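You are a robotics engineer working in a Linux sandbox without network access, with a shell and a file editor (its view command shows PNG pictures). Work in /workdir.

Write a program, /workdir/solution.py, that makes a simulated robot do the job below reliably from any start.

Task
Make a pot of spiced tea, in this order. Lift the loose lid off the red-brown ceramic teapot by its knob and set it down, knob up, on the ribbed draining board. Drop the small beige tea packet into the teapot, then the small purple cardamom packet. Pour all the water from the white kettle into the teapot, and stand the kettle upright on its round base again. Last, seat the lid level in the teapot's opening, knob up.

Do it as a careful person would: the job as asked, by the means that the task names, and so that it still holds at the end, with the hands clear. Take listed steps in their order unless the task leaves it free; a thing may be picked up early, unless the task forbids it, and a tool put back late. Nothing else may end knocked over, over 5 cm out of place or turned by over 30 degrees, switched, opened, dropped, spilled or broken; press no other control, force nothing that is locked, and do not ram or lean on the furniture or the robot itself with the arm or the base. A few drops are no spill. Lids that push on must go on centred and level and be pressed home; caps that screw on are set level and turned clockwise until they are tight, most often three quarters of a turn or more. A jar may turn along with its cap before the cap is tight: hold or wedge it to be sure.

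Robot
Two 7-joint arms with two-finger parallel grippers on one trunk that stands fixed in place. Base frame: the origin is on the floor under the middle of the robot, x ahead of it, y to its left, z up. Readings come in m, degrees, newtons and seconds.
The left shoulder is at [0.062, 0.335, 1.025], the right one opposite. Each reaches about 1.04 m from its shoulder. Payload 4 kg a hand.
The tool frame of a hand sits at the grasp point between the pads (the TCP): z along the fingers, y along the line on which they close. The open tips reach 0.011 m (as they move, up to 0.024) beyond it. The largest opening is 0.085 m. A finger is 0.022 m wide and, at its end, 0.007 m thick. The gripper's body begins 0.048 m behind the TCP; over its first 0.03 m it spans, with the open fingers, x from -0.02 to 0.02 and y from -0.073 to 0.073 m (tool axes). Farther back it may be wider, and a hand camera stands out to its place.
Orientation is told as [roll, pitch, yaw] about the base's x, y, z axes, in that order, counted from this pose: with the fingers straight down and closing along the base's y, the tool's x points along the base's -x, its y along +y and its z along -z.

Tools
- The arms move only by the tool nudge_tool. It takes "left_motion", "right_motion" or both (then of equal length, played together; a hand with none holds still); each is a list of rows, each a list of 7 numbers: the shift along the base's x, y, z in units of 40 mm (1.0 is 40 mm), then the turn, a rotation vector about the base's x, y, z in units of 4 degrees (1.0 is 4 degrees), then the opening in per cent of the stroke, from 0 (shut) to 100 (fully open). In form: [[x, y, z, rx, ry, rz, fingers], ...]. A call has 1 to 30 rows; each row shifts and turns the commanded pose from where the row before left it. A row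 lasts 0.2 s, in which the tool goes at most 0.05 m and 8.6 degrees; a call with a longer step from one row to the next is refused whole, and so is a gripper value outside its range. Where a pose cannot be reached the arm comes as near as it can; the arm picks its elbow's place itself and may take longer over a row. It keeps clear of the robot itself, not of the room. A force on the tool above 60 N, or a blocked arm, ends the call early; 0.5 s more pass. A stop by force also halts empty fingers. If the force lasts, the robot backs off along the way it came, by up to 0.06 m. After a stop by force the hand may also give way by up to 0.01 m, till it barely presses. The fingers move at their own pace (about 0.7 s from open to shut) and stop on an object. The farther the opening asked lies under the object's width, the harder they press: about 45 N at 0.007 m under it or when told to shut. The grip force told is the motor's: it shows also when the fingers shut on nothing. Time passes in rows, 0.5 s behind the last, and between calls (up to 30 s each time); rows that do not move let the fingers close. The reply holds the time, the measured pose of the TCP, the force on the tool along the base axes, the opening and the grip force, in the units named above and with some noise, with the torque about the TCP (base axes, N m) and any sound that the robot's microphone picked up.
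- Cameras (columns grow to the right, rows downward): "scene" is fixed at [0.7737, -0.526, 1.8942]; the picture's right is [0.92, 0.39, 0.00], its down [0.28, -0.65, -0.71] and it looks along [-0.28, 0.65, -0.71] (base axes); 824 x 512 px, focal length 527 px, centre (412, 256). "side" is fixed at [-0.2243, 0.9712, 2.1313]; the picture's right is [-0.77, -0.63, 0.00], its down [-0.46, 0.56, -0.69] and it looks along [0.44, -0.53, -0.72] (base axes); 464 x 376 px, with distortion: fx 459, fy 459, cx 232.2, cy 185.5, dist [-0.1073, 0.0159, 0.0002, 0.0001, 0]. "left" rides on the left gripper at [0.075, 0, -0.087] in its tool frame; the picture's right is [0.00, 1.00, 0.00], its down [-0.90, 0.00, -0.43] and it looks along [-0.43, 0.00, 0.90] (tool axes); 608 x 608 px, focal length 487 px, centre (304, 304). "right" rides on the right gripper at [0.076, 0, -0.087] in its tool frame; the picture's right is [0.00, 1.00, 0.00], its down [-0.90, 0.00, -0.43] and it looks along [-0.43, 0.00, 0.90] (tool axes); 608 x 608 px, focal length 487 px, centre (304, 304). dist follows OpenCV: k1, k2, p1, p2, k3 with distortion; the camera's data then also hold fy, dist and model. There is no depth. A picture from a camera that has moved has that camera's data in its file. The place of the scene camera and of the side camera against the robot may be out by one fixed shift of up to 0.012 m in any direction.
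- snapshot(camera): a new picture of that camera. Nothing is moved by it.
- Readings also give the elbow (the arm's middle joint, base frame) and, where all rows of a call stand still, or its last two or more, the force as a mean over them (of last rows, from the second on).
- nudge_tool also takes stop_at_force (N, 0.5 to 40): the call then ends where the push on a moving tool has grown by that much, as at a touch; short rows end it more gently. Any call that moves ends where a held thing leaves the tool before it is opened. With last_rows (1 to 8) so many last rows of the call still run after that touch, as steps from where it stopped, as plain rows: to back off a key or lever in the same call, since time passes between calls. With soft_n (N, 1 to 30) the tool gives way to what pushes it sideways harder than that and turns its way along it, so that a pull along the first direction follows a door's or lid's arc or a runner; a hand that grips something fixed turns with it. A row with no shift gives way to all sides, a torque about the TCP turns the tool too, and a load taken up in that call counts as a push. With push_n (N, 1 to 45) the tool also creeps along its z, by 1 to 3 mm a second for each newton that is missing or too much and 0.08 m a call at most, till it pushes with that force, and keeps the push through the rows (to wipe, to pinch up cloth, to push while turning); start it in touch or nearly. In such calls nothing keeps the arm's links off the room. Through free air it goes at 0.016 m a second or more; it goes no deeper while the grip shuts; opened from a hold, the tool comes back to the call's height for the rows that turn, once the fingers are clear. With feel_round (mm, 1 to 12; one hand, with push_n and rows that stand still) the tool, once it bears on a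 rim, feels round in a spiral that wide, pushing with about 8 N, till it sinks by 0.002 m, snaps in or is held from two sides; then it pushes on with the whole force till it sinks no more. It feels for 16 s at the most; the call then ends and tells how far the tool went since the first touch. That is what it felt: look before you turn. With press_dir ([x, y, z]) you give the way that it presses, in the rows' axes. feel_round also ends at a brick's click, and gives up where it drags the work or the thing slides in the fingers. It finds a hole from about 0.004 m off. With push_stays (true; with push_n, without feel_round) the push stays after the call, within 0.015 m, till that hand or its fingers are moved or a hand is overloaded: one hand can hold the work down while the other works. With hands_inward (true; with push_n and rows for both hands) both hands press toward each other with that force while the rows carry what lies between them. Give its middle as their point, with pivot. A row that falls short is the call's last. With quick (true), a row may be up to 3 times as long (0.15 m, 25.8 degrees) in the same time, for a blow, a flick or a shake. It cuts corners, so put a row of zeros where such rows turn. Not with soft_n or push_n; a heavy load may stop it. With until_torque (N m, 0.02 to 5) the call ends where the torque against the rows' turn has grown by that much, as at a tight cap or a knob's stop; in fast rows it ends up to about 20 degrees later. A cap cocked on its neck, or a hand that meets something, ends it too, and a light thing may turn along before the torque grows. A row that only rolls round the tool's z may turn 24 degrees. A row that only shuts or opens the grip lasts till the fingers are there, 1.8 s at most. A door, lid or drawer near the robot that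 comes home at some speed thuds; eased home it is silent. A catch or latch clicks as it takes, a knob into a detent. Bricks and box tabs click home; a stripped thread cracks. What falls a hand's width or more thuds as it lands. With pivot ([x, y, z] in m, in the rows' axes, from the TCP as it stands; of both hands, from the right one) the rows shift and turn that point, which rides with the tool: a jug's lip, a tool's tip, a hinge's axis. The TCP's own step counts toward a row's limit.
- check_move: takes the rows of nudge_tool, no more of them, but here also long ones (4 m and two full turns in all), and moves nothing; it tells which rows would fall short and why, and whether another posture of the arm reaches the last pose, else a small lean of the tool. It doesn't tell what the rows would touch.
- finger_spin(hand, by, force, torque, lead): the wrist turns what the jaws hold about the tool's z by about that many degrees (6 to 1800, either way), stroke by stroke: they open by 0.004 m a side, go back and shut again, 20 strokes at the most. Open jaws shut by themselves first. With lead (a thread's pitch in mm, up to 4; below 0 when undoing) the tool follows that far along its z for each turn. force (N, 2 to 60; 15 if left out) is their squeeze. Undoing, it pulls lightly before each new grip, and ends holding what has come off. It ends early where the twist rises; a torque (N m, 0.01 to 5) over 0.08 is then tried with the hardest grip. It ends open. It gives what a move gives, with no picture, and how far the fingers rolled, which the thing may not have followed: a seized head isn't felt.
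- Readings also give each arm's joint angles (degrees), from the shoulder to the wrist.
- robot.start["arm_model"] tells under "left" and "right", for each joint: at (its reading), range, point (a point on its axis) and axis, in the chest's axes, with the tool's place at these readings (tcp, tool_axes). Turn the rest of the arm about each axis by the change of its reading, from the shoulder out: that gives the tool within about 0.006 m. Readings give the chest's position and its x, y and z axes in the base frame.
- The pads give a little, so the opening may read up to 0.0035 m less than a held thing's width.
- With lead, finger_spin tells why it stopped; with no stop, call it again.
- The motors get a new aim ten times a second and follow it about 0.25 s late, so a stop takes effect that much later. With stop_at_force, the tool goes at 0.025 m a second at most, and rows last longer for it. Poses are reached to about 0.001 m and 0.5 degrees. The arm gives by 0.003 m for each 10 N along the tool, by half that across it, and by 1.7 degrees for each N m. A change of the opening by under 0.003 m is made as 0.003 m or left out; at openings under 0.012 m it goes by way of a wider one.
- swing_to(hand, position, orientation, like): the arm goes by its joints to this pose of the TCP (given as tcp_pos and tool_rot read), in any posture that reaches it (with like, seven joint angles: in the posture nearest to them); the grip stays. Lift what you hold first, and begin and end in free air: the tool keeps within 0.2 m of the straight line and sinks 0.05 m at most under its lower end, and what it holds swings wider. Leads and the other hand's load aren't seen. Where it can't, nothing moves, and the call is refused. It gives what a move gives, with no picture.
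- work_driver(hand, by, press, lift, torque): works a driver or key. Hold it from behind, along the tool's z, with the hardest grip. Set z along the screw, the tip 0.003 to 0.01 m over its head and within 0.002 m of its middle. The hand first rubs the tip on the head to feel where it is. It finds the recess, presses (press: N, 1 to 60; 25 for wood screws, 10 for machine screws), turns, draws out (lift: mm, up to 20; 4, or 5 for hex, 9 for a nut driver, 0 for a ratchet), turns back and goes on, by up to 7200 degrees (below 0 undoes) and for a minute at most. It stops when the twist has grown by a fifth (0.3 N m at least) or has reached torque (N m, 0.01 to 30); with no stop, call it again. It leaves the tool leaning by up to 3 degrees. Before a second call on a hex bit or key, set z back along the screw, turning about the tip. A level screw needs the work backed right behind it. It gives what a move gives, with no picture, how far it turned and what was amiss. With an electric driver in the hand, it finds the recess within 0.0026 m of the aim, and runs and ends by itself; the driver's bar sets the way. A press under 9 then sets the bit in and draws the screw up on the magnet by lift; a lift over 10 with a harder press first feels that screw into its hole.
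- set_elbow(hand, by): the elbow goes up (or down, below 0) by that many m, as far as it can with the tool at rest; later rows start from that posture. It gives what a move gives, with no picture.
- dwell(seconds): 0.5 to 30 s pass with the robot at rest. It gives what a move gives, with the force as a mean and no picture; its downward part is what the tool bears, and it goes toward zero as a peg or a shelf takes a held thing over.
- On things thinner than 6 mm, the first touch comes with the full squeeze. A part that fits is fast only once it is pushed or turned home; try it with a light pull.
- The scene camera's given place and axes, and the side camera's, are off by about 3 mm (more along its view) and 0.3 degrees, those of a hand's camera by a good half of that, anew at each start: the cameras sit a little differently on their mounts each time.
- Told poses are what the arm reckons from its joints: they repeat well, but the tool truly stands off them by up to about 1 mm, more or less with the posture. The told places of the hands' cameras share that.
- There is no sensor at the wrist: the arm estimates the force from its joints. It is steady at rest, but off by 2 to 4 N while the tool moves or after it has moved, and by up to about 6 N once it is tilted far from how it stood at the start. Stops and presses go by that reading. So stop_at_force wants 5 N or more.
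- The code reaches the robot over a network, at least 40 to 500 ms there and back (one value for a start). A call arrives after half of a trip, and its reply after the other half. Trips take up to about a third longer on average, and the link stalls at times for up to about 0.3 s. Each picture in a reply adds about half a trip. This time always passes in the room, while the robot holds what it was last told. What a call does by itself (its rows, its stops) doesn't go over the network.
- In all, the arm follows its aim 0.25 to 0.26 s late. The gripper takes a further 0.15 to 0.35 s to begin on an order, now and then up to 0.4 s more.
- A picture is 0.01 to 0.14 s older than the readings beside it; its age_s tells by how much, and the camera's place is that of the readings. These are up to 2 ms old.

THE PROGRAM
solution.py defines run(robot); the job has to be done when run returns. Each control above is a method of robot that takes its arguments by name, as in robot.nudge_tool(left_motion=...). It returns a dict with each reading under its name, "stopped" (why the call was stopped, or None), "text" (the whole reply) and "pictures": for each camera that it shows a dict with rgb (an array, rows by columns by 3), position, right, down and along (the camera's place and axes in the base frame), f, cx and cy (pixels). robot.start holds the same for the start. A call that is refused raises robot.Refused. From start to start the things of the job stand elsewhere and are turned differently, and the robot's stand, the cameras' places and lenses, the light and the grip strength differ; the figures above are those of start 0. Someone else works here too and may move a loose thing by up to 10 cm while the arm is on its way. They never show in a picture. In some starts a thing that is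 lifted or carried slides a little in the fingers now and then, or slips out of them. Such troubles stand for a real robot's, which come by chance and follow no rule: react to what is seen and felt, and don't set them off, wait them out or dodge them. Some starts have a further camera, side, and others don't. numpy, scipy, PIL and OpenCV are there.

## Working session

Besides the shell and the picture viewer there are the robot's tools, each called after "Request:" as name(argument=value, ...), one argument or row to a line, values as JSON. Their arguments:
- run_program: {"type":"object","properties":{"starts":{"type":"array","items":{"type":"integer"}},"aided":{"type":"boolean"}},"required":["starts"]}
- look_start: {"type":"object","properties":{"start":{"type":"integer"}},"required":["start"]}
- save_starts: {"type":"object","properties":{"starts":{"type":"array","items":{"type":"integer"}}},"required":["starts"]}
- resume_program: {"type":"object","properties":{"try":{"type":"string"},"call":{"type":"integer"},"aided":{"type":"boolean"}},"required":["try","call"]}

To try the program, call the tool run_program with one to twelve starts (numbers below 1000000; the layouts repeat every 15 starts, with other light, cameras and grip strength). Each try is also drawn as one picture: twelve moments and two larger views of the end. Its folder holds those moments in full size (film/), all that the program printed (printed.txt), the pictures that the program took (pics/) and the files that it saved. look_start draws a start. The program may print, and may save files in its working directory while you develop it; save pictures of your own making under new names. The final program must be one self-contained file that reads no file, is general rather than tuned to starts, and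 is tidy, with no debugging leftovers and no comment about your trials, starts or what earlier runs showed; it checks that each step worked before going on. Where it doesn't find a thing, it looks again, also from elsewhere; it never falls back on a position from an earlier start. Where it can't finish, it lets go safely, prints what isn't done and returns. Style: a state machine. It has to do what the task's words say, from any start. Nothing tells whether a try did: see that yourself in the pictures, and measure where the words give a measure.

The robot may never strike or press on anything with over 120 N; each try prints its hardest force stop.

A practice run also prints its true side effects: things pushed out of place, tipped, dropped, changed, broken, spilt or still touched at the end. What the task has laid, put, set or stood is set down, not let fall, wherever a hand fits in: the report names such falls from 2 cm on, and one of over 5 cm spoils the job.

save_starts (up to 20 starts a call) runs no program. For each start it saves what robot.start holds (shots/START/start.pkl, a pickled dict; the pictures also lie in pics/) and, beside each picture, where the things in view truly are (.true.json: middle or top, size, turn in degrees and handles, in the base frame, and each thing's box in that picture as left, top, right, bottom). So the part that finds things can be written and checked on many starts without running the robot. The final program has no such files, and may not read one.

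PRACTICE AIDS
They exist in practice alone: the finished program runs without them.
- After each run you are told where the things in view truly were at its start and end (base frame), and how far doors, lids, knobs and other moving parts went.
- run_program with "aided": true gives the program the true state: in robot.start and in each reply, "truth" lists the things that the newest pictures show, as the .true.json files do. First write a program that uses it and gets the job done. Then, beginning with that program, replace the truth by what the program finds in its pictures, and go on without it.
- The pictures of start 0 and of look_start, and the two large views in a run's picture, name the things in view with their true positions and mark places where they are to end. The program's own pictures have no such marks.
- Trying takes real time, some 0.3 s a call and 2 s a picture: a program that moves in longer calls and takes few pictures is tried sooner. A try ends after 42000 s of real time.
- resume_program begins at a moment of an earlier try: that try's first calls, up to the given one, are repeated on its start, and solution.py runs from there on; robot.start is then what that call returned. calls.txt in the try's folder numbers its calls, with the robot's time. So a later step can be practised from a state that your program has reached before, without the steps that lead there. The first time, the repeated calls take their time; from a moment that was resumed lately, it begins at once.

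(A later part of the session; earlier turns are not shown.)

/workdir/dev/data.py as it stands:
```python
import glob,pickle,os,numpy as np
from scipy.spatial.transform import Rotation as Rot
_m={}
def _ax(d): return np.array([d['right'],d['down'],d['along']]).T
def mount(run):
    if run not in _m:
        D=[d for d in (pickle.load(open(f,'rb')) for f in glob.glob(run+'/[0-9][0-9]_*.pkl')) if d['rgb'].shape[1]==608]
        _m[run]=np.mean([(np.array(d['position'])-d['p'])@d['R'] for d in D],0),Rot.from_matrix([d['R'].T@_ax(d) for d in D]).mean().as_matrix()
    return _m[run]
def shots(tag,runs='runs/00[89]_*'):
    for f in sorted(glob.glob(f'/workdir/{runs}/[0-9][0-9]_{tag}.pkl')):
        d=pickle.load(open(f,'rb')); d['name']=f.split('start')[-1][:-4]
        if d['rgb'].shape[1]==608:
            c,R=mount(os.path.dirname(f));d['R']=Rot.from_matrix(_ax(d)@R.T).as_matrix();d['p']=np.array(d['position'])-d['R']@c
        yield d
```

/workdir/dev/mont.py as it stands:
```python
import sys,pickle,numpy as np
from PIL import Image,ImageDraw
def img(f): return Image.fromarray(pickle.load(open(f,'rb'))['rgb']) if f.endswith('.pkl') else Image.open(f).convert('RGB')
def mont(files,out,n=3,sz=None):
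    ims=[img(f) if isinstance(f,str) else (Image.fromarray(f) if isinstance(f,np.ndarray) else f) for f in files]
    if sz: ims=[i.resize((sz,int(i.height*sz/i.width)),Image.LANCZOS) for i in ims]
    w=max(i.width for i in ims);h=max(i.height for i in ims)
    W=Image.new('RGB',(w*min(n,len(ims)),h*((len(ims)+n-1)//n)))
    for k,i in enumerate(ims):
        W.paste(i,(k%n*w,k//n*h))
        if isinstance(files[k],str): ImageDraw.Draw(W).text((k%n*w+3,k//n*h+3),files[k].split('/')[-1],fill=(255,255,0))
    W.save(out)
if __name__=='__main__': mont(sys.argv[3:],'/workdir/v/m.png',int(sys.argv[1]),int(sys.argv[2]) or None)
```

```bash
cd /workdir && sed -n 1,330p src/i_job.py
```

```text
# ---------------------------------------------------------------------------- the job


class State(Enum):
    SURVEY = "look round"
    GRASP_LID = "take the lid by its knob"
    PARK_LID = "set the lid on the draining board"
    CHECK_PARKED_LID = "check the lid on the draining board"
    GRASP_PACKET = "take a packet"
    DROP_PACKET = "drop the packet into the teapot"
    CHECK_PACKET = "check the packet in the teapot"
    GRASP_KETTLE = "take the kettle"
    POUR = "pour the water"
    STAND_KETTLE = "stand the kettle on its base"
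    CHECK_KETTLE = "check the kettle on its base"
    CHECK_WATER = "check the water in the teapot"
    SEAT_LID = "seat the lid in the teapot"
    CHECK_SEATED_LID = "check the lid in the teapot"
    WITHDRAW = "take the hand away"


class Goal(NamedTuple):
    words: str
    thing: str
    grasp: State
    carry: State


LID_OFF = Goal("the lid set down on the draining board", "lid", State.GRASP_LID, State.PARK_LID)
TEA_IN = Goal("the tea packet in the teapot", "beige", State.GRASP_PACKET, State.DROP_PACKET)
SPICE_IN = Goal("the cardamom packet in the teapot", "purple", State.GRASP_PACKET, State.DROP_PACKET)
WATER_IN = Goal("the water poured into the teapot", "kettle", State.GRASP_KETTLE, State.POUR)
KETTLE_BACK = Goal("the kettle back on its base", "kettle", State.GRASP_KETTLE, State.STAND_KETTLE)
LID_ON = Goal("the lid seated in the teapot", "lid", State.GRASP_LID, State.SEAT_LID)

HELD_WIDTHS = {"lid": (0.014, 0.024), "beige": (0.044, 0.068), "purple": (0.044, 0.068), "kettle": (0.019, 0.036)}
TRIES_PER_STATE = 8


class Job:
    """The state machine: each State is a method that returns the next one or raises Setback."""

    def __init__(self, robot):
        self.arm = Arm(robot)
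        self.goals = [LID_OFF, TEA_IN, SPICE_IN, WATER_IN, KETTLE_BACK, LID_ON]
        self.unseen = []         # goals that were worked through, but whose result no picture shows
        self.known = {}          # where each thing was last seen
        self.pot_afar = {}       # where each fixed camera saw the teapot at that time
        self.held = None         # the name of the thing in the hand
        self.hold = None         # its pose in the tool's frame
        self.seat = None         # the kettle's pose in the middle of its base
        self.handle_bias = None  # takes a measured hold of the kettle to the true one
        self.side = None         # the azimuth toward which the kettle is tilted

    def run(self):
        state, tries = State.SURVEY, Counter()
        while state:
            tries[state, len(self.goals)] += 1
            if tries[state, len(self.goals)] > TRIES_PER_STATE:
                self.give_up()
                break
            try:
                state = getattr(self, state.name.lower())()
            except Setback as setback:
                print(f"Setback while trying to {state.value}: {setback}")
                state = self.recover(state)
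        for goal in self.unseen:
            print(f"Not confirmed by a picture: {goal.words}")
        for goal in self.goals:
            print(f"Not done: {goal.words}")
        if not self.goals:
            print("The tea is made.")

    def due(self):
        """The state that the first open goal asks for."""
        if not self.goals:
            return State.WITHDRAW
        return self.goals[0].carry if self.held else self.goals[0].grasp

    def goal_reached(self):
        self.goals.pop(0)
        return self.due()

    # ---- seeing

    def see(self, name, picture):
        """Looks for a thing in a picture."""
        if name == "ribs":
            return find_ribs(picture)
        if name in ("beige", "purple"):
            return find_packet(picture, name)
        pot = find_pot(picture, self.known.get("teapot"))
        if name == "teapot":
            return pot
        if pot is None or pot_is_open(picture, pot):
            return find_lid(picture)
        return find_lid_on_pot(picture, pot) or find_lid(picture) or lid_seat(pot)

    def look(self):
        """A picture from the hand, in which a held lid or packet is measured and then left out."""
        picture = self.arm.look()
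        if self.held:
            self.check_grip()
            part = LID_DISC if self.held == "lid" else Solid(PACKET, self.held)
            slack = (0.003, 0.002, 0.005, 3, 3, 0) if self.held == "lid" else (0.005, 0.005, 0.004, 6, 6, 6)
            fit = measure_held(picture, [part], self.carried(), self.arm.pose.place, slack)
            if fit.support > 0.6:
                self.hold = self.arm.pose.inverse().then(fit.pose)
            picture.hide(self.carried().point(part.points), 8)
        return picture

    def locate(self, name):
        """Where a thing is: where it was last seen, else where a search finds it."""
        if self.known.get(name) is None:
            self.known[name] = self.search(name)
        if self.known[name] is None:
            raise Setback(f"{name}: found nowhere")
        return self.known[name]

    def search(self, name):
        first = "counter" if name == "teapot" or (name == "lid" and LID_OFF in self.goals) else "board"
        for view in sorted(OVERVIEWS, key=lambda view: view != first):
            self.arm.travel(OVERVIEWS[view])
            found = self.see(name, self.look())
            if found is not None:
                return found
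        sightings = (self.see(name, self.arm.look(camera)) for camera in self.arm.fixed_cameras)
        return next((found for found in sightings if found is not None), None)

    def confirm(self, name, picture, tolerance):
        """Takes a thing's place from a new picture; it has to be about where it was."""
        before, now = self.known[name], self.see(name, picture)
        self.known[name] = now
        if now is None:
            raise Setback(f"{name}: not where it was")
        if apart(before.place, now.place) > tolerance:
            raise Setback(f"{name}: moved by {apart(before.place, now.place):.3f} m")
        return now

    def look_into_pot(self):
        self.arm.travel(viewing(self.locate("teapot").point([0, 0, RIM]), 0.24, -90))
        picture = self.look()
        self.confirm("teapot", picture, 0.05)
        return picture

    def check_pot_below(self):
        """Makes sure, with the hand close over it, that the teapot is still there."""
        if not pot_stands_at(self.look(), self.known["teapot"]):
            raise Setback("teapot: not under the hand")

    def pot_from_afar(self):
        """Where the fixed cameras see the teapot."""
        sightings = {}
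        for camera in self.arm.fixed_cameras:
            picture = self.arm.look(camera)
            if self.held:
                picture.hide(self.carried().point(KETTLE_BODY.points))
            sightings[camera] = find_pot(picture, self.pot_afar.get(camera, self.known["teapot"]))
        return {camera: pot for camera, pot in sightings.items() if pot is not None}

    def pot_has_moved(self):
        shifts = [apart(pot.place, self.pot_afar[camera].place)
                  for camera, pot in self.pot_from_afar().items() if camera in self.pot_afar]
        return min(shifts, default=0.0) > 0.008

    def look_at_kettle(self):
        self.arm.grip(STROKE)
        for view in WALL_VIEWS:
            self.arm.travel(view, LEVEL_HAND_POSTURE)
            picture = self.look()
            kettle = self.seat and find_kettle([picture], [self.seat], lean=3)
            kettle = kettle or find_kettle([picture], search_kettle(picture), lean=3 if self.seat else 0)
            if kettle is not None:
                return kettle
        raise Setback("kettle: found nowhere")

    def measure_kettle(self):
        """Finds from its handle how the kettle hangs in the hand."""
        self.check_grip()
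        picture = self.arm.look(fingers_in_front=False)
        handle = KETTLE_HANDLE._replace(count=120)
        fits = [measure_held(picture, [handle], self.carried().shifted(slide * UP), self.arm.pose.place,
                             (0.0015, 0.004, 0.006, 3, 4, 4)) for slide in (0.0, -0.007, 0.007)]
        fit = best_fit(fits, 0.5, 0.3)
        if fit is not None:
            measured = self.arm.pose.inverse().then(fit.pose)
            self.handle_bias = self.handle_bias or measured.inverse().then(self.hold)
            self.hold = measured.then(self.handle_bias)

    # ---- handling

    def holding(self):
        low, high = HELD_WIDTHS.get(self.held, (0.0, 0.0))
        return low < self.arm.width < high and self.arm.grip_force > 2.0

    def check_grip(self):
        if not self.holding():
            raise Setback(f"{self.held}: not in the fingers")

    def carried(self):
        """The held thing's pose."""
        return self.arm.pose.then(self.hold)

    def tool_for(self, pose):
        """The tool's pose that brings the held thing to `pose`."""
        return pose.then(self.hold.inverse())

    def take(self, name, grip, opening):
        """Goes the last way to `grip` and closes on the thing."""
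        if self.arm.feel(grip, 20, pace=0.005) > 0.004 and self.arm.feel(grip, 20) > 0.004:
            raise Setback(f"{name}: something is in the way of the fingers")
        self.arm.grip(opening)
        self.held, self.hold = name, self.arm.pose.inverse().then(self.known.pop(name))
        self.check_grip()

    def lower_onto(self, pose, force):
        """Lowers the held thing until it bears; returns whether that is as low as `pose`."""
        self.arm.move(self.tool_for(pose.shifted(0.014 * UP)), pace=0.012)
        goal = self.tool_for(pose.shifted(-0.004 * UP))
        bears_low = self.arm.feel(goal, force) < 0.0065 or self.arm.feel(goal, force) < 0.009
        self.check_grip()
        return bears_low

    def release(self, opening):
        self.arm.grip(opening)
        self.held = None

    def clutter(self, but=None):
        """Points on the loose things whose places are known."""
        shapes = {"teapot": np.vstack([POT_BODY.points, POT_SPOUT, POT_HANDLE, POT_SPOUT * (-1, 1, 1)]),
                  "lid": np.vstack([LID_DISC.points, LID_KNOB.points]), "beige": PACKET, "purple": PACKET}
        return np.vstack([np.zeros(3)] + [self.known[name].point(points) for name, points in shapes.items()
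                                          if name != but and self.known.get(name) is not None])

    def free_spot(self):
        """A place well within the ribs, in easy reach and clear of the other things."""
        ribs, clutter = self.locate("ribs"), self.clutter()
        low, high = ribs.min(axis=0)[0], ribs.max(axis=0)[0]

        def merit(spot):
            room, depth = apart(clutter, spot).min(), depth_within(ribs, spot)
            return (min(room, 0.11) + 3 * min(room, 0.06) + 3 * min(depth, 0.06) + 0.2 * depth
                    - 0.05 * apart(spot, SHOULDER) - 2 * max(0, apart(spot, SHOULDER) - 0.58))
        return max(box(np.arange(low[0], high[0], 0.01), np.arange(low[1], high[1], 0.01), [BOARD]), key=merit)

    def set_on_ribs(self):
        """Sets the held lid or packet down on a free part of the draining board."""
        name = self.held
        azimuth = azimuth_of(hand_axes(0) @ self.hold.axes[:, 0])
        places = (self.carried().place, self.free_spot() - 0.05 * heading(0))
        self.arm.move(*(drawn_in(self.tool_for(upright(at_height(place, COUNTER + RIM + 0.03), azimuth)))
                        for place in places))
        picture = self.look()
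        for packet in {"beige", "purple"} - {name}:
            self.known[packet] = self.see(packet, picture) or self.known.get(packet)
        rest = upright(self.free_spot() + (0.0 if name == "lid" else PACKET_THICKNESS / 2) * UP, azimuth)
        self.arm.move(self.tool_for(rest.shifted(0.04 * UP)))
        self.look()
        if not self.lower_onto(rest, 8):
            self.known["beige"] = self.known["purple"] = None
            raise Setback(f"{name}: something lies under it")
        self.known[name] = self.carried()
        self.release(self.arm.width + 0.03)
        self.arm.move(drawn_in(self.arm.pose.backed(0.10)))

    def packet_side(self, name):
        """The azimuth from which the hand has the most room at a packet."""
        packet, ribs, clutter = self.known[name], self.locate("ribs"), self.clutter(but=name)

        def crowding(azimuth):
            grip, width = packet_grip(packet, BOARD, azimuth)
            flanks = grip.point(hand_flanks(width))
            room = np.linalg.norm(flanks[:, None] - clutter, axis=2).min()
            overhang = np.mean([max(0.0, -depth_within(ribs, point)) for point in flanks])
            roll = abs(elbow_up_posture(grip)[6])
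            return ((not within_reach(grip)) + (not within_reach(grip.backed(0.05))) + (roll > 150)
                    + 10 * max(0.0, 0.025 - room) + overhang + 1e-4 * roll)
        return min(azimuth_of(packet.axes[:, 0]) + np.arange(0, 360, 90), key=crowding)

    def level_under(self, packet):
        off_board = depth_within(self.known["ribs"], packet.place) < -0.045
        return COUNTER if off_board and packet.place[2] - PACKET_THICKNESS / 2 < BOARD - 0.0045 else BOARD

    def carry_kettle(self, poses):
        self.arm.move(*map(self.tool_for, poses), pace=0.025, spin=4)
        self.check_grip()

    def square_hold(self):
        """The kettle's hold once it is well tilted: its weight then lays the handle flat against the pads."""
        slide = self.hold.inverse().place[2] - HANDLE_GRIP.place[2]
        return HANDLE_GRIP.shifted(slide * UP).inverse()

    def tilt_kettle(self, tilts, spin):
        holds = [self.hold if tilt < 35 else self.square_hold() for tilt in tilts]
        self.arm.move(*(pouring(self.known["teapot"], self.side, tilt).then(hold.inverse())
                        for tilt, hold in zip(tilts, holds)), pace=0.025, spin=spin)
        self.check_grip()

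    def right_kettle(self):
        """Takes a tilted kettle back along the pouring path."""
        axes = self.arm.pose.then(self.square_hold()).axes
        now = np.degrees(np.arctan2(axes[2, 0], axes[2, 2]))
        self.tilt_kettle([tilt for tilt in POUR_PATH[::-1, 0] if tilt < now - 2], spin=3)

    # ---- the states

    def survey(self):
        self.arm.grip(STROKE)
        calibrated = False
        for view, names in (("board", ("ribs", "beige", "purple")), ("counter", ("teapot", "lid"))):
            self.arm.travel(OVERVIEWS[view])
            calibrated = calibrated or self.arm.calibrate()
            picture = self.look()
            self.known.update({name: self.see(name, picture) for name in names})
        for name in ("ribs", "beige", "purple", "teapot"):
            self.locate(name)
        return self.due()

    def grasp_lid(self):
        lid = upright(self.locate("lid").place)
        self.arm.grip(0.05)
        self.arm.travel(lid.then(LID_GRIP).backed(0.10))
        lid = upright(self.confirm("lid", self.look(), 0.03).place)
        self.arm.move(drawn_in(lid.then(LID_GRIP).backed(0.035)))
        lid = self.known["lid"] = upright(self.confirm("lid", self.look(), 0.008).place)
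        self.take("lid", lid.then(LID_GRIP), 0.0)
        self.arm.move(drawn_in(self.arm.pose.backed(0.04)), pace=0.015)
        self.look()
        return self.due()
```

```bash
cd /workdir && sed -n 331,800p src/i_job.py; cat dev/hook.py dev/lib.py
```

```text
    def park_lid(self):
        self.set_on_ribs()
        return State.CHECK_PARKED_LID

    def check_parked_lid(self):
        self.known["lid"] = find_lid(self.look())
        if depth_within(self.known["ribs"], self.locate("lid").place) < 0.0:
            return State.GRASP_LID
        return self.goal_reached()

    def grasp_packet(self):
        name = self.goals[0].thing
        packet = self.locate(name)
        side = self.packet_side(name)
        grip, width = packet_grip(packet, BOARD, side)
        self.arm.grip(width + 0.02)
        self.arm.travel(grip.backed(0.11).shifted(0.05 * UP))
        grip, _ = packet_grip(self.confirm(name, self.look(), 0.02), BOARD, side)
        self.arm.move(drawn_in(grip.backed(0.045)))
        packet = self.confirm(name, self.look(), 0.008)
        grip, seen_width = packet_grip(packet, self.level_under(packet), side)
        if seen_width != width:
            raise Setback(f"{name}: turned")
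        self.take(name, grip, width - 0.003)
        self.arm.move(drawn_in(grip.backed(0.06)), pace=0.02)
        self.look()
        return self.due()

    def drop_packet(self):
        mouth = self.locate("teapot").point([0, 0, RIM])
        self.arm.travel(Pose(mouth + 0.145 * UP + 0.03 * heading(90), hand_axes(-90)))
        mouth = self.confirm("teapot", self.look(), 0.03).point([0, 0, RIM])
        self.arm.move(dipping(mouth, self.hold, -0.025))
        self.check_pot_below()
        self.arm.move(dipping(mouth, self.hold, -0.012), pace=0.012)
        dipped = dipping(mouth, self.hold, 0.012)
        if self.arm.feel(dipped, 8, pace=0.005) > 0.006 and self.arm.feel(dipped, 8) > 0.006:
            raise Setback("the packet does not go into the opening")
        self.check_grip()
        self.release(self.arm.width + 0.015)
        self.arm.move(self.arm.pose.shifted(0.05 * UP))
        return State.CHECK_PACKET

    def check_packet(self):
        name = self.goals[0].thing
        if not packet_in_pot(self.look_into_pot(), self.known["teapot"], name):
            self.known[name] = self.search(name)
            if self.known[name] is not None:
                return State.GRASP_PACKET
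            self.unseen.append(self.goals[0])
            self.look_into_pot()
        self.pot_afar = self.pot_from_afar()
        return self.goal_reached()

    def grasp_kettle(self):
        kettle = self.look_at_kettle()
        self.arm.grip(0.047)
        self.arm.travel(kettle.then(HANDLE_GRIP).backed(0.10), LEVEL_HAND_POSTURE)
        self.known["kettle"] = near = find_kettle([self.look()], [kettle])
        if near is None or apart(near.place, kettle.place) > 0.012:
            raise Setback("kettle: not where it was")
        grip = near.then(HANDLE_GRIP)
        self.arm.move(grip.backed(0.04), pace=0.02)
        self.take("kettle", grip, 0.0)
        self.seat = self.seat or near
        self.hold, self.handle_bias = HANDLE_GRIP.inverse(), None
        self.measure_kettle()
        self.arm.move(grip.shifted(0.05 * UP), pace=0.008)
        self.measure_kettle()
        return self.due()

    def pour(self):
        self.right_kettle()
        height = self.carried().place[2]
        self.carry_kettle([pose for pose in way_out(self.seat) if pose.place[2] > height - 0.02])
        self.measure_kettle()
        self.side = pouring_side(self.known["teapot"])
        for tilts in ((15,), (30, 45, 50), (55, 60)):
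            if self.pot_has_moved():
                print("The teapot has moved: the kettle goes back until the hand has seen it again.")
                return State.STAND_KETTLE
            self.tilt_kettle(tilts, spin=4 if tilts[0] < 55 else 1.5)
        if POURS:
            for tilts in ((63, 66, 69), (72, 75), (78, 81), (84, 87), (90, 93), (96, 99, 102, 105, 108)):
                self.tilt_kettle(tilts, spin=0.61)
            self.arm.dwell(3.0)
        self.check_grip()
        return self.goal_reached()

    def stand_kettle(self):
        self.right_kettle()
        height = self.carried().place[2]
        self.carry_kettle([pose for pose in way_out(self.seat)[:0:-1] if pose.place[2] < height + 0.04])
        for height in (0.05, 0.025):
            self.measure_kettle()
            self.carry_kettle([self.seat.shifted(height * UP)])
        self.measure_kettle()
        self.lower_onto(self.seat, 15)
        self.release(0.047)
        self.arm.move(self.arm.pose.backed(0.10), pace=0.02)
        return State.CHECK_KETTLE

    def check_kettle(self):
        kettle = self.look_at_kettle()
        if apart(kettle.place, self.seat.place) > 0.009 or kettle.axes[2, 2] < np.cos(np.radians(2.5)):
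            return State.GRASP_KETTLE
        return State.CHECK_WATER

    def check_water(self):
        self.look_into_pot()
        self.pot_afar = self.pot_from_afar()
        return self.due() if WATER_IN in self.goals else self.goal_reached()

    def seat_lid(self):
        hover = lid_seat(self.locate("teapot")).shifted(0.085 * UP - 0.045 * heading(0))
        self.arm.move(drawn_in(self.tool_for(upright(at_height(self.arm.pose.place, hover.place[2])))),
                      self.tool_for(hover))
        seat = lid_seat(self.confirm("teapot", self.look(), 0.025))
        self.arm.move(self.tool_for(seat.shifted(0.03 * UP)), pace=0.02)
        if not self.lower_onto(seat, 8):
            raise Setback("the lid does not go into the opening")
        self.check_pot_below()
        self.known["lid"] = seat
        self.release(0.05)
        self.arm.move(self.arm.pose.backed(0.10))
        return State.CHECK_SEATED_LID

    def check_seated_lid(self):
        self.arm.travel(lid_seat(self.locate("teapot")).then(LID_GRIP).backed(0.10))
        picture = self.look()
        pot = self.confirm("teapot", picture, 0.03)
        lid = find_lid_on_pot(picture, pot)
        if lid is None or apart(lid.place, pot.place) > 0.006:
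            self.known["lid"] = None
            return State.GRASP_LID
        return self.goal_reached()

    def withdraw(self):
        self.arm.grip(STROKE)
        self.arm.travel(OVERVIEWS["near counter"])

    # ---- trouble

    def recover(self, state):
        """Gets the hand into free air and tells the state to go on with."""
        with suppress(Setback):
            self.arm.dwell(0.5)
            if not self.holding():
                self.release(max(self.arm.opening, 0.047))
                self.arm.move(drawn_in(self.arm.pose.backed(0.08)), pace=0.02)
            elif self.held != "kettle":
                self.arm.move(drawn_in(self.arm.pose.shifted(0.03 * UP)), pace=0.015)
        only_looks = state is State.SURVEY or state.name.startswith("CHECK")
        return state if only_looks or (self.held and state is State.STAND_KETTLE) else self.due()

    def give_up(self):
        """Sets down what the hand holds and takes the hand away."""
        for _ in range(TRIES_PER_STATE):
            try:
                if self.held:
                    self.stand_kettle() if self.held == "kettle" else self.set_on_ribs()
                return self.withdraw()
            except Setback:
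                self.recover(State.WITHDRAW)


def run(robot):
    Job(robot).run()


# ---- development hook
import pickle as _pickle, builtins as _b, time as _time
POURS = __POURS__
_LOG = open('log.txt', 'w'); _TR = {}; _S = {'n': 0, 'state': '', 'job': None, 't': 0, 'bad': 0}
np.set_printoptions(precision=1, suppress=True, linewidth=200)
def print(*a):
    _b.print(f"{_S['t']:6.1f}", *a, file=_LOG, flush=True)
    if a and str(a[0])[:3] in ('Set', 'Not', 'The', '!! '): _b.print(_S['t'], *a, flush=True)
_NAMES = {'teapot': 'teapot', 'teapot lid': 'lid', 'assam packet': 'beige', 'cardamom packet': 'purple', 'kettle': 'kettle', 'kettle base': 'base'}
def _origin(n, t):
    c = np.array(t['centre'])
    if n == 'teapot': return at_height(c + .0038 * heading(t['yaw']), t['foot_top_z'][0])
    if n == 'lid': return c - .02 * UP
    if n == 'kettle': return c - turn(0, 0, t['yaw']) @ [.032, 0, .098]
    return c
_call0 = Arm._call
def _call(self, control, **kw):
    r = _call0(self, control, **kw)
    try: _logged(self, control, kw, r)
    except Exception as e: print('   hook', repr(e))
    return r
def _logged(self, control, kw, r):
    _S['t'] = r.get('time_s', _S['t']); j = _S['job']
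    if r.get('stopped'): print('   stop', control, r['stopped'][:90], 'F', r['left_contact_force'], 'p', r['left_tcp_pos'], 'w', r['left_width'])
    if 'heard' in r.get('text', '') or 'sound' in r.get('text', '').lower(): print('   sound', [l for l in r['text'].split('\n') if 'heard' in l or 'sound' in l.lower()], [k for k in r if 'sound' in k or 'hear' in k])
    if control == 'swing_to': print('   swing', r['left_tcp_pos'], np.round(r['left_joint angles']))
    if control == 'snapshot':
        _S['seen'] = []
        for t in r.get('truth', []):
            if 'centre' not in t: continue
            n = _NAMES.get(t['name']); o = _TR.get(t['name']); _TR[t['name']] = t
            if n: _S['seen'].append(n)
            if n and o and n != j.held and _S.get('lastheld_' + n) is None:
                d = np.linalg.norm(np.array(o['centre']) - t['centre'])
                if d > .004: print('!! moved' if d > .012 and t['tilt'] < 20 else '   moved', n, o['centre'], o['yaw'], '->', t['centre'], t['yaw'], 'tilt', t['tilt'], 'in', _S['state'])
            if n: _S['lastheld_' + n] = True if n == j.held else None
        _S['hold'] = _true_hold(r.get('truth', []), self.pose)
        _S['n'] += 1; cam = kw['camera']
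        _pickle.dump(dict(r['pictures'][cam], truth=dict(_TR), fresh=[t['name'] for t in r.get('truth', []) if 'centre' in t], p=self.pose.place, R=self.pose.axes, w=self.width, shift=self.camera_shift, true_hold=_S['hold'] and tuple(_S['hold']), held=j.held, hold=j.hold and tuple(j.hold)), open(f"{_S['n']:03d}_{_S['state']}_{cam}.pkl", 'wb'))
    if j.held: _S['lastheld_' + j.held] = True
    return r
Arm._call = _call
def _truth(name):
    for k, n in _NAMES.items():
        if n == name and k in _TR: return _TR[k]
def _err(name, pose):
    t = _truth(name)
    if pose is None: return 'NONE'
    if t is None: return f'{pose.place*1000}'
    return f"{(pose.place - _origin(name, t)) * 1000}{'' if name in _S.get('seen', []) else '(stale)'}"
def _wrap(name, after):
    f = getattr(Job, name)
    def g(self, *a, **k):
        r = f(self, *a, **k)
        try: after(self, r, *a)
        except Exception as e: print('   hook', name, repr(e))
        return r
    setattr(Job, name, g)
_wrap('see', lambda s, r, name, p: print(f"   #{_S['n']} see", name, ('NONE' if r is None else 'ok') if name == 'ribs' else _err(name, r)))
_wrap('look', lambda s, r: s.held and print(f"   #{_S['n']} held", s.held, s.hold.place * 1000, 'err', _err(s.held, s.arm.pose.then(s.hold)), 'w', s.arm.width, s.arm.grip_force))
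_wrap('pot_from_afar', lambda s, r: print(f"   #{_S['n']} afar", {c: str((p.place - s.pot_afar[c].place)[:2] * 1000) if c in s.pot_afar else 'new' for c, p in r.items()}, 'of', len(s.arm.fixed_cameras)))
_stands0 = pot_stands_at
def pot_stands_at(picture, pot):
    f = fit_outline([picture], [POT_BODY], pot, (0.004, 0.004, 0.001, 0, 0, 0), (16, 10, 6, 4, 3))
    print(f"   #{_S['n']} stands {f.support:.2f} seen {f.seen:.2f}", (f.pose.place - pot.place) * 1000); return _stands0(picture, pot)
_wrap('look_at_kettle', lambda s, r: print(f"   #{_S['n']} kettle", _err('kettle', r), turn_between(np.eye(3), r.axes), 'true tilt', (_truth('kettle') or {}).get('tilt')))
_wrap('measure_kettle', lambda s, r: print(f"   #{_S['n']} hang", _hs(s.hold), 'w', s.arm.width, round(s.arm.grip_force), '| true', _hs(_S['hold'])))
_wrap('lower_onto', lambda s, r, pose, f: print('   lowered', r, (s.arm.pose.then(s.hold).place - pose.place) * 1000))
_wrap('packet_side', lambda s, r, n: print('   side', r))
_KP = {}
def _kpoints(T):
    return {(t['name'], i): np.array(q) for t in T if t['name'] in ('kettle', 'kettle lid', 'kettle switch') and 'centre' in t for i, q in enumerate([t['centre'], *t.get('handles', [])])}
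def _true_hold(T, tool):
    P = _kpoints(T); k = [t for t in T if t['name'] == 'kettle']
    if k and k[0]['tilt'] == 0 and k[0]['yaw'] == -60 and abs(k[0]['centre'][2] - 1.024) < .0015:
        K = upright(_origin('kettle', k[0]), -60); _KP.update({n: K.local(q) for n, q in P.items() if n not in _KP})
    n = [q for q in P if q in _KP]
    if len({q[0] for q in n}) < 2 or len(n) < 3: return None
    A = np.array([_KP[q] for q in n]); B = np.array([P[q] for q in n])
    R = Rotation.align_vectors(B - B.mean(0), A - A.mean(0))[0].as_matrix()
    return tool.inverse().then(Pose(B.mean(0) - R @ A.mean(0), R))
def _hs(h):
    return 'None' if h is None else f"{(h.inverse().place - HANDLE_GRIP.place) * 1000} {turn_between(np.eye(3), HANDLE_GRIP.then(h).axes)} lip {(HANDLE_GRIP.then(h).point(KETTLE_LIP) - KETTLE_LIP) * 1000}"
def _tilted(s, r, tilts):
    if len(tilts):
        s.arm.look(); h = _S.get('hold'); lip = h and (s.arm.pose.then(h).point(KETTLE_LIP) - s.known['teapot'].point([0, 0, RIM])) @ turn(0, 0, s.side) * 1000
        print(f"   #{_S['n']} tilt {tilts[-1]} w {s.arm.width} true", _hs(h), 'lip-mouth', lip)
_wrap('tilt_kettle', _tilted)
for _st in State:
    def _mk(st):
        f = getattr(Job, st.name.lower())
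        def g(self):
            _S['state'] = st.name.lower(); print(st.name); return f(self)
        setattr(Job, st.name.lower(), g)
    _mk(_st)
_side0 = pouring_side
def pouring_side(pot):
    r = _side0(pot)
    print('   pour side', r, 'pot', pot.place * 1000, azimuth_of(pot.axes[:, 0])); return r
def run(robot):
    j = _S['job'] = Job(robot)
    for t in robot.start.get('truth', []): _TR.update({t['name']: t} if 'centre' in t else {})
    j.run(); print('   shift', j.arm.camera_shift * 1000, 'cpu', _time.process_time())
import glob,sys,pickle
sys.path.insert(0,'/workdir/dev')
exec(''.join(open(f).read() for f in sorted(glob.glob('/workdir/src/[a-z]_*.py'))))
from data import shots
from mont import mont
np.set_printoptions(precision=1,suppress=True,linewidth=200)
def reach_(w): return .024-.057*(1-np.sqrt(1-(w/.114-.1045)**2))
def pic(d,hand=True):
    p=Picture(d)
    if hand and 'dist' not in d and d['rgb'].shape[1]==608:
        t=Pose(d['p'],d['R']);w=d['w'];r=reach_(w)
        for s in(1,-1):
            p.hide(t.point(np.vstack([box((-.012,.012),(s*w/2,s*(w/2+.009)),(r,r-.04)),])))
            p.hide(t.point(np.vstack([box((-.019,.019),(s*w/2,s*(w/2+.024)),(r-.04,)),box((-.02,.02),(s*.01,s*.073),(-.05,))])))
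    return p
def draw(d,p,parts,pose,im=None,col=(0,255,0)):
    if im is None:
        im=d['rgb'].copy();im[p.clear==0]=im[p.clear==0]//2+np.array([0,0,70],np.uint8)
    for part in parts:
        pts,px,n=outline_in(p,part,pose);g,f=find_edges(p,part,px,n,3)
        for q,gg,ff in zip(px,g,f): cv2.circle(im,tuple(np.clip(q,-99,999).round().astype(int)),1,col if ff and abs(gg)<1.6 else (255,0,255),-1)
    return im
def true_pot(d):
    t=d['truth']['teapot'];return Pose(at_height(np.array(t['centre'])+.0038*heading(t['yaw']),t['foot_top_z'][0]),turn(0,0,t['yaw']+180))
def true_kettle(d):
    t=d['truth']['kettle'];K=turn(0,0,t['yaw']);return Pose(np.array(t['centre'])-K@[.032,0,.098],K)
def true_lid(d):
    t=d['truth']['teapot lid'];return Pose(np.array(t['centre'])-UP*.02,np.eye(3))
def true_packet(d,n):
    t=d['truth'][n];return Pose(np.array(t['centre']),turn(0,0,t['yaw']))
PD=[-.0013,.0016,.0068,.037,.0048,.0107,0]
def pads(w):
    dr,t,T,L,c,X,dy=PD
    r=reach_(w)+dr;w=w+dy;out=[]
    for s in(1,-1):
        face=[(X,L)]+[(X-c+c*np.cos(a),c-c*np.sin(a)) for a in np.radians([0,22,45,68,90])]
        out.append(Solid(np.array([(sx*x,s*(w/2+y),r-z) for sx in(1,-1) for x,z in face for y in(0,t)]),'dark',60))
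        out.append(Solid(box((X,),(s*(w/2+t),s*(w/2+T)),(r-L,r-c/2)),'light',50))
    return out
def calib(d):
    p=Picture(d);t=Pose(d['p'],d['R'])
    f=fit_outline([p],pads(d['w']),t,(.003,.003,.003,0,0,0),(24,16,10,6,4,3))
    return -t.local(f.pose.place),f
_c={}
def cpic(d,hand=True):
    s=d['name'].split('/')[0]
    if s not in _c:
        for e in shots('sboard'): _c[e['name'].split('/')[0]]=calib(e)[0]
    d=dict(d);d['position']=np.array(d['position'])+d['R']@_c[s];return pic(d,hand)
def load(f,hide=True):
    d=pickle.load(open(f,'rb'));p=Picture(d);d['name']=f
    if f.endswith('left.pkl'):
        t=Pose(d['p'],d['R']);p.eye+=d['R']@d['shift']
        if hide:
            for b in finger_blocks(d['w']): p.hide(t.point(b),5)
    return d,p
KP={'kettle':[.032,0,.098]}
def kpoints(d):
    K=true_kettle(d)
    for n in('kettle lid','kettle switch'): KP[n]=K.local(d['truth'][n]['centre'])
def kpose(T):
    A=np.array([KP[n] for n in KP]);B=np.array([T[n]['centre'] for n in KP])
    R=Rotation.align_vectors(B-B.mean(0),A-A.mean(0))[0].as_matrix();P=Pose(B.mean(0)-R@A.mean(0),R)
    return P,np.abs(P.point(A)-B).max()
kpoints(pickle.load(open('/workdir/runs/014_start32/029_grasp_kettle_left.pkl','rb')))
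```

```bash
cd /workdir && nproc && ls runs | tail -30 && ls runs/016_start35 && cat runs/016_start35/log.txt | cut -c1-230
```

```text
2
011_start24
012_start28
012_start29
012_start30
012_start31
012_start32
012_start33
013_start28
014_start29
014_start30
014_start31
014_start32
014_start33
014_start34
014_start35
014_start36
015_start22
015_start33
016_start22
016_start23
016_start31
016_start34
016_start35
016_start37
016_start38
016_start39
016_start40
016_start41
016_start42
016_start43
001_survey_left.pkl
002_survey_left.pkl
003_survey_left.pkl
004_grasp_lid_left.pkl
005_grasp_lid_left.pkl
006_grasp_lid_left.pkl
007_park_lid_left.pkl
008_park_lid_left.pkl
009_check_parked_lid_left.pkl
010_grasp_packet_left.pkl
011_grasp_packet_left.pkl
012_grasp_packet_left.pkl
013_drop_packet_left.pkl
014_drop_packet_left.pkl
015_check_packet_left.pkl
016_check_packet_scene.pkl
017_check_packet_side.pkl
018_grasp_packet_left.pkl
019_grasp_packet_left.pkl
020_grasp_packet_left.pkl
021_drop_packet_left.pkl
022_drop_packet_left.pkl
023_check_packet_left.pkl
024_check_packet_scene.pkl
025_check_packet_side.pkl
026_grasp_kettle_left.pkl
027_grasp_kettle_left.pkl
028_grasp_kettle_left.pkl
029_grasp_kettle_left.pkl
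030_pour_left.pkl
031_pour_scene.pkl
032_pour_side.pkl
033_pour_left.pkl
034_pour_scene.pkl
035_pour_side.pkl
036_pour_left.pkl
037_pour_scene.pkl
038_pour_side.pkl
039_pour_left.pkl
040_pour_left.pkl
041_pour_left.pkl
042_pour_left.pkl
043_pour_left.pkl
044_pour_left.pkl
045_pour_left.pkl
046_stand_kettle_left.pkl
047_stand_kettle_left.pkl
048_stand_kettle_left.pkl
049_stand_kettle_left.pkl
050_check_kettle_left.pkl
051_check_water_left.pkl
052_check_water_scene.pkl
053_check_water_side.pkl
054_grasp_lid_left.pkl
055_grasp_lid_left.pkl
056_grasp_lid_left.pkl
057_grasp_lid_left.pkl
058_grasp_lid_left.pkl
059_grasp_lid_left.pkl
060_grasp_lid_left.pkl
061_grasp_lid_left.pkl
062_seat_lid_left.pkl
063_seat_lid_left.pkl
064_check_seated_lid_left.pkl
calls.txt
film
film.png
log.txt
pics
printed.txt
solution.py
   0.0 SURVEY
  13.3    swing [0.4035, 0.0803, 1.2599] [ 25.  -2. -31.  80.  31.  80. -57.]
  13.3    #2 see ribs ok
  13.3    #2 see beige [-2.3  2.9 -0.1]
  13.3    #2 see purple [-0.5  0.3 -0.8]
  20.5    swing [0.2932, 0.42, 1.2427] [-54. -27.   2.  99. -27.  87.  52.]
  20.5    #3 see teapot [-1.2  0.2  0. ]
  20.5    #3 see lid [-1.3  0.3  0.1]
  20.5 GRASP_LID
  24.9    swing [0.3971, 0.4427, 1.1686] [-24.   6.  -6.  78.   1.  96.  18.]
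  24.9    #4 see lid [-1.1  0.6  0.4]
  26.6    #5 see lid [-0.4  0.4  0.7]
  31.9    #6 held lid [-0.2  0.4 49.5] err [-0.5 -0.7  0.4] w 0.0197 27.8
  31.9 PARK_LID
  35.4    #7 held lid [-1.3 -0.3 50.6] err [-0.7  0.4 -1. ] w 0.0197 27.8
  35.4    #7 see beige [-1.3  1.8  0.8]
  35.4    #7 see purple NONE
  37.4    #8 held lid [-1.1 -0.  51.6] err [-1.   0.6 -0.7] w 0.0197 27.5
  41.5    lowered True [ 0.2  0.7 -1.2]
  44.7 CHECK_PARKED_LID
  44.7 GRASP_PACKET
  44.7    side 293.93174796928537
  52.5    swing [0.5764, 0.0854, 1.1598] [ 20.  23.   8.  62. -23.  80.  54.]
  53.8    #10 see beige [-1.2  1.5  2.7]
  55.8    #11 see beige [-1.2  1.8  2.2]
  61.8    #12 held beige [ 5.8  0.9 22.7] err [-1.4  0.8 -0.8] w 0.0571 9.1
  61.8 DROP_PACKET
  67.8    swing [0.3971, 0.4729, 1.1742] [-24.   8.  -1.  75.   0.  98. 113.]
  67.8    #13 held beige [ 6.2  0.4 21.9] err [-0.4  0.6  0.3] w 0.0571 8.9
  67.8    #13 see teapot [-1.4  0.7  0. ]
  69.9    #14 held beige [ 5.3  0.8 22.1] err [-1.4  1.5  0.7] w 0.0571 9.1
  69.9    #14 stands 0.34 seen 0.52 [-0.1  0.1  0.2]
  74.2    sound ['heard: thud'] ['heard']
  75.3 CHECK_PACKET
  79.6    swing [0.3966, 0.4997, 1.1653] [-58.  17. -31.  68.  -5. 104. 116.]
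  79.6    #15 see teapot [-1.7  1.2  0. ]
  79.6    #17 afar {'scene': 'new', 'side': 'new'} of 2
  79.6 GRASP_PACKET
  79.6    side 334.38734404104
  89.1    swing [0.4389, 0.1154, 1.16] [  2.  -0. -29.  91.   2.  65.  -5.]
  90.4    #18 see purple [-1.   0.7 -2.3]
  92.3    #19 see purple [-1.2  0.6 -2.8]
  98.6    #20 held purple [ 3.7  0.3 26.3] err [-1.6  0.5 -3.5] w 0.0576 7.7
  98.6 DROP_PACKET
 107.8    swing [0.3972, 0.4741, 1.1742] [-27.   8.  -5.  75.   1.  98. 112.]
 107.8    #21 held purple [ 3.   0.6 26.8] err [-0.5  2.1 -2.6] w 0.0576 7.4
 107.8    #21 see teapot [-1.2  1.1  0. ]
 109.8    #22 held purple [ 3.1  0.9 25.6] err [-1.3  2.2  0.3] w 0.0576 7.6
 109.8    #22 stands 0.33 seen 0.53 [-0.3 -0.1  0.2]
 114.2    sound ['heard: thud'] ['heard']
 115.3 CHECK_PACKET
 119.5    swing [0.3974, 0.4998, 1.1653] [-58.  17. -32.  68.  -4. 103. 116.]
 119.5    moved beige [0.398, 0.453, 0.925] -92.0 -> [0.395, 0.449, 0.925] -96.0 tilt 0 in check_packet
 119.5    #23 see teapot [-1.9  1.2  0. ]
 119.5    #25 afar {'scene': '[-0.1  0.1]', 'side': '[ 0.1 -0.1]'} of 2
 119.5 GRASP_KETTLE
 133.7    swing [0.5263, 0.4583, 1.2316] [ -15.   -6.  -26.  117.   82.   47. -103.]
 133.7    #26 kettle [-0.1  1.2 -0.2] [  0.    0.  -60.1] true tilt 0
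 141.3    swing [0.7088, 0.5038, 1.1599] [ -33.   21.  -37.   99.   97.   33. -103.]
 148.2    #28 hang [-0.  0. -0.] [-0.  0.  0.] lip [ 0. -0. -0.] w 0.0223 28 | true [-1.   0.6 -0.7] [ 0.2  0.2 -0.4] lip [1.2 0.5 1.6]
 150.7    #29 hang [-0.6  1.2  1.5] [-1.6 -4.3  1.4] lip [ -2.6  -5.  -16.8] w 0.0245 28 | true [-1.2  1.3  1.2] [-1.7 -4.4  1.6] lip [ -2.   -5.8 -16.4]
 150.7 POUR
 154.7    #30 hang [ 0.6 -1.3  4.2] [-4.8 -5.4  1.8] lip [ -4.2  -1.9 -23.2] w 0.0252 28 | true [ 0.2  0.8 -0.1] [-3.5 -5.6  3.4] lip [ -4.  -10.3 -19.4]
 154.7    pour side 60 pot [396.7 444.  910. ] 162.0
 154.7    #32 afar {'scene': '[-0.1  0. ]', 'side': '[-0.  0.]'} of 2
 159.7    #33 tilt 15 w 0.0264 true [-1.7 -6.   3.1] [-6.8 -8.4 -1.8] lip [ -3.2  16.8 -33.9] lip-mouth [-42.6 -18.3 226. ]
 159.7    #35 afar {'scene': '[0.2 0.1]', 'side': '[-0.   0.2]'} of 2
 163.9    #36 tilt 50 w 0.0228 true [-1.7 -6.1  4.3] [-7.2  0.1 -2.4] lip [ 2.2 21.  -5. ] lip-mouth [-16.6 -20.4 100.7]
 163.9    #38 afar {'scene': '[0.1 0.1]', 'side': '[0.1 0.2]'} of 2
 167.4    #39 tilt 60 w 0.0228 true [-1.5 -5.6  5.1] [-7.2  0.5 -2.5] lip [ 2.4 20.7 -4.3] lip-mouth [ -9.5 -19.7  70.7]
 171.4    #40 tilt 69 w 0.0228 true [-1.7 -6.6  5. ] [-7.4  0.7 -2.2] lip [ 2.7 20.8 -3.6] lip-mouth [ -6.6 -20.7  40.3]
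 174.6    #41 tilt 75 w 0.0228 true [-1.5 -6.2  5.2] [-7.3  0.9 -2.4] lip [ 2.6 20.8 -3.2] lip-mouth [ -5.7 -21.6  27.3]
 177.6    #42 tilt 81 w 0.0228 true [-1.5 -6.1  5.5] [-7.4  1.1 -2.3] lip [ 2.9 20.8 -2.7] lip-mouth [ -3.9 -20.7  15.5]
 180.8    #43 tilt 87 w 0.0228 true [-1.7 -6.1  5.3] [-7.3  1.1 -2.5] lip [ 3.  21.2 -2.7] lip-mouth [ -3.5 -20.4  10.3]
 183.8    #44 tilt 93 w 0.0228 true [-2.  -5.6  5.1] [-7.4  1.  -2.6] lip [ 3.3 21.  -2.6] lip-mouth [ -4.2 -22.9   8.4]
 189.8    #45 tilt 108 w 0.0228 true [-1.8 -6.1  5.9] [-7.3  1.4 -2.3] lip [ 3.4 20.7 -2. ] lip-mouth [ -1.5 -19.2   7.6]
 193.8 STAND_KETTLE
 203.0    #46 tilt 15.0 w 0.0228 true [-1.4 -6.4  5. ] [-7.3  0.3 -2.2] lip [ 2.  20.4 -4.9] lip-mouth [-43.1 -20.9 253.8]
 208.4    #47 hang [-0.4 -7.4  6.1] [-7.9 -0.6 -1.7] lip [ 0.2 20.  -9.5] w 0.0228 28 | true [-1.7 -6.2  4.9] [-7.3 -0.5 -2.1] lip [ 1.6 19.8 -7.6]
 210.6    #48 hang [-0.6 -7.1  6.8] [-8.7 -0.6 -1.4] lip [  0.4  18.9 -10.1] w 0.0228 27 | true [-1.4 -6.4  5.5] [-8.2 -0.5 -1.7] lip [ 1.2 19.2 -8.5]
 212.7    #49 hang [-0.5 -7.1  5.9] [-9.  -0.5 -0.9] lip [ 0.2 17.7 -9.1] w 0.0233 28 | true [-1.2 -7.1  4.6] [-8.7 -0.5 -0.9] lip [ 1.  17.5 -7.4]
 217.0    lowered True [ 0.1  0.5 -0.3]
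 221.5 CHECK_KETTLE
 227.1    swing [0.5252, 0.458, 1.2315] [ -13.   -6.  -24.  117.   82.   47. -103.]
 227.1    #50 kettle [-0.4  0.1 -0.2] [  0.2  -0.3 -59.8] true tilt 0
 227.1 CHECK_WATER
 239.3    swing [0.3968, 0.4999, 1.1652] [-58.  17. -32.  69.  -4. 103. 116.]
 239.3 !! moved beige [0.395, 0.449, 0.925] -96.0 -> [0.393, 0.46, 0.944] -49.0 tilt 11 in check_water
 239.3 !! moved purple [0.389, 0.454, 0.939] -90.0 -> [0.383, 0.459, 0.956] -43.0 tilt 11 in check_water
 239.3    #51 see teapot [-1.7  1.   0. ]
 239.3    #53 afar {'scene': '[-0.3  0.1]', 'side': '[-0.2  0.1]'} of 2
 239.3 GRASP_LID
 249.3    swing [0.5838, 0.1773, 1.1596] [ 18.  36.   7.  34.  -5. 110. -14.]
 250.8    #54 see lid [-0.3  0.9  1.2]
 252.5    #55 see lid [-0.5  0.6  0.1]
 258.2    stop nudge_tool stopped in row 3 (left hand): the held thing left the tool; the commanded pose is now the  F [0.1, 0.2, -0.3] p [0.6125, 0.1687, 1.0079] w 0.0
 258.2 Setback while trying to take the lid by its knob: stopped in row 3 (left hand): the held thing left the tool; the commanded pose is now the measured one
 262.3 GRASP_LID
 266.8    swing [0.4035, 0.0797, 1.2597] [ 35.  -2. -22.  81.  31.  80. -57.]
 266.8    #56 see lid [-3.4  0.1  4.2]
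 271.7    swing [0.584, 0.1778, 1.1601] [ 19.  36.   8.  34.  -5. 110. -14.]
 273.1    #57 see lid [-0.   1.4  1.5]
 274.8 !! moved lid [0.616, 0.169, 0.938] -16.0 -> [0.605, 0.101, 0.938] -16.0 tilt 0 in grasp_lid
 274.8    #58 see lid [0.6 8.9 0.9]
 274.8 Setback while trying to take the lid by its knob: lid: moved by 0.061 m
 278.8 GRASP_LID
 282.3    swing [0.5685, 0.125, 1.1604] [ 24.  37.   7.  33.  -4. 110. -20.]
 283.8    #59 see lid [-0.6  1.1  1.3]
 285.4    #60 see lid [-1.   0.8  0.3]
 291.2    #61 held lid [-0.1  0.4 49.3] err [-1.2  0.7 -0.2] w 0.0192 28.1
 291.2 SEAT_LID
 296.1    #62 held lid [-0.5  0.1 52.4] err [-1.8  0.5 -1.3] w 0.0192 27.7
 296.1    #62 see teapot [-5.4  0.3  0. ]
 301.7    lowered True [ 1.1 -0.3 -1.6]
 301.7    #63 held lid [-0.5  0.1 52.4] err [-0.7 -0.2 -1.6] w 0.0192 27.7
 301.7    #63 stands 0.85 seen 0.74 [ 3.1 -1.   1. ]
 305.1 CHECK_SEATED_LID
 306.8    swing [0.3929, 0.4434, 1.1681] [-17.   5.   2.  79.  -0.  96.  19.]
 306.8    #64 see teapot [-1.4  0.3  0. ]
 306.8 WITHDRAW
 310.4    swing [0.256, 0.4503, 1.2286] [-36. -17.   4.  87.  -7. 100.  38.]
 310.4 The tea is made.
 310.4    shift [ 1.8  0.4 -4.3] cpu 15.103148921
```

```bash
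cd /workdir && cat dev/mont.py dev/data.py
```

```text
import sys,pickle,numpy as np
from PIL import Image,ImageDraw
def img(f): return Image.fromarray(pickle.load(open(f,'rb'))['rgb']) if f.endswith('.pkl') else Image.open(f).convert('RGB')
def mont(files,out,n=3,sz=None):
    ims=[img(f) if isinstance(f,str) else (Image.fromarray(f) if isinstance(f,np.ndarray) else f) for f in files]
    if sz: ims=[i.resize((sz,int(i.height*sz/i.width)),Image.LANCZOS) for i in ims]
    w=max(i.width for i in ims);h=max(i.height for i in ims)
    W=Image.new('RGB',(w*min(n,len(ims)),h*((len(ims)+n-1)//n)))
    for k,i in enumerate(ims):
        W.paste(i,(k%n*w,k//n*h))
        if isinstance(files[k],str): ImageDraw.Draw(W).text((k%n*w+3,k//n*h+3),files[k].split('/')[-1],fill=(255,255,0))
    W.save(out)
if __name__=='__main__': mont(sys.argv[3:],'/workdir/v/m.png',int(sys.argv[1]),int(sys.argv[2]) or None)
import glob,pickle,os,numpy as np
from scipy.spatial.transform import Rotation as Rot
_m={}
def _ax(d): return np.array([d['right'],d['down'],d['along']]).T
def mount(run):
    if run not in _m:
        D=[d for d in (pickle.load(open(f,'rb')) for f in glob.glob(run+'/[0-9][0-9]_*.pkl')) if d['rgb'].shape[1]==608]
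        _m[run]=np.mean([(np.array(d['position'])-d['p'])@d['R'] for d in D],0),Rot.from_matrix([d['R'].T@_ax(d) for d in D]).mean().as_matrix()
    return _m[run]
def shots(tag,runs='runs/00[89]_*'):
    for f in sorted(glob.glob(f'/workdir/{runs}/[0-9][0-9]_{tag}.pkl')):
        d=pickle.load(open(f,'rb')); d['name']=f.split('start')[-1][:-4]
        if d['rgb'].shape[1]==608:
            c,R=mount(os.path.dirname(f));d['R']=Rot.from_matrix(_ax(d)@R.T).as_matrix();d['p']=np.array(d['position'])-d['R']@c
        yield d
```

```bash
cd /workdir && python3 dev/mont.py 3 500 runs/016_start35/0{28,30,33,36,39,41,43,45,46}_*left.pkl
```

```text
(no output)
```

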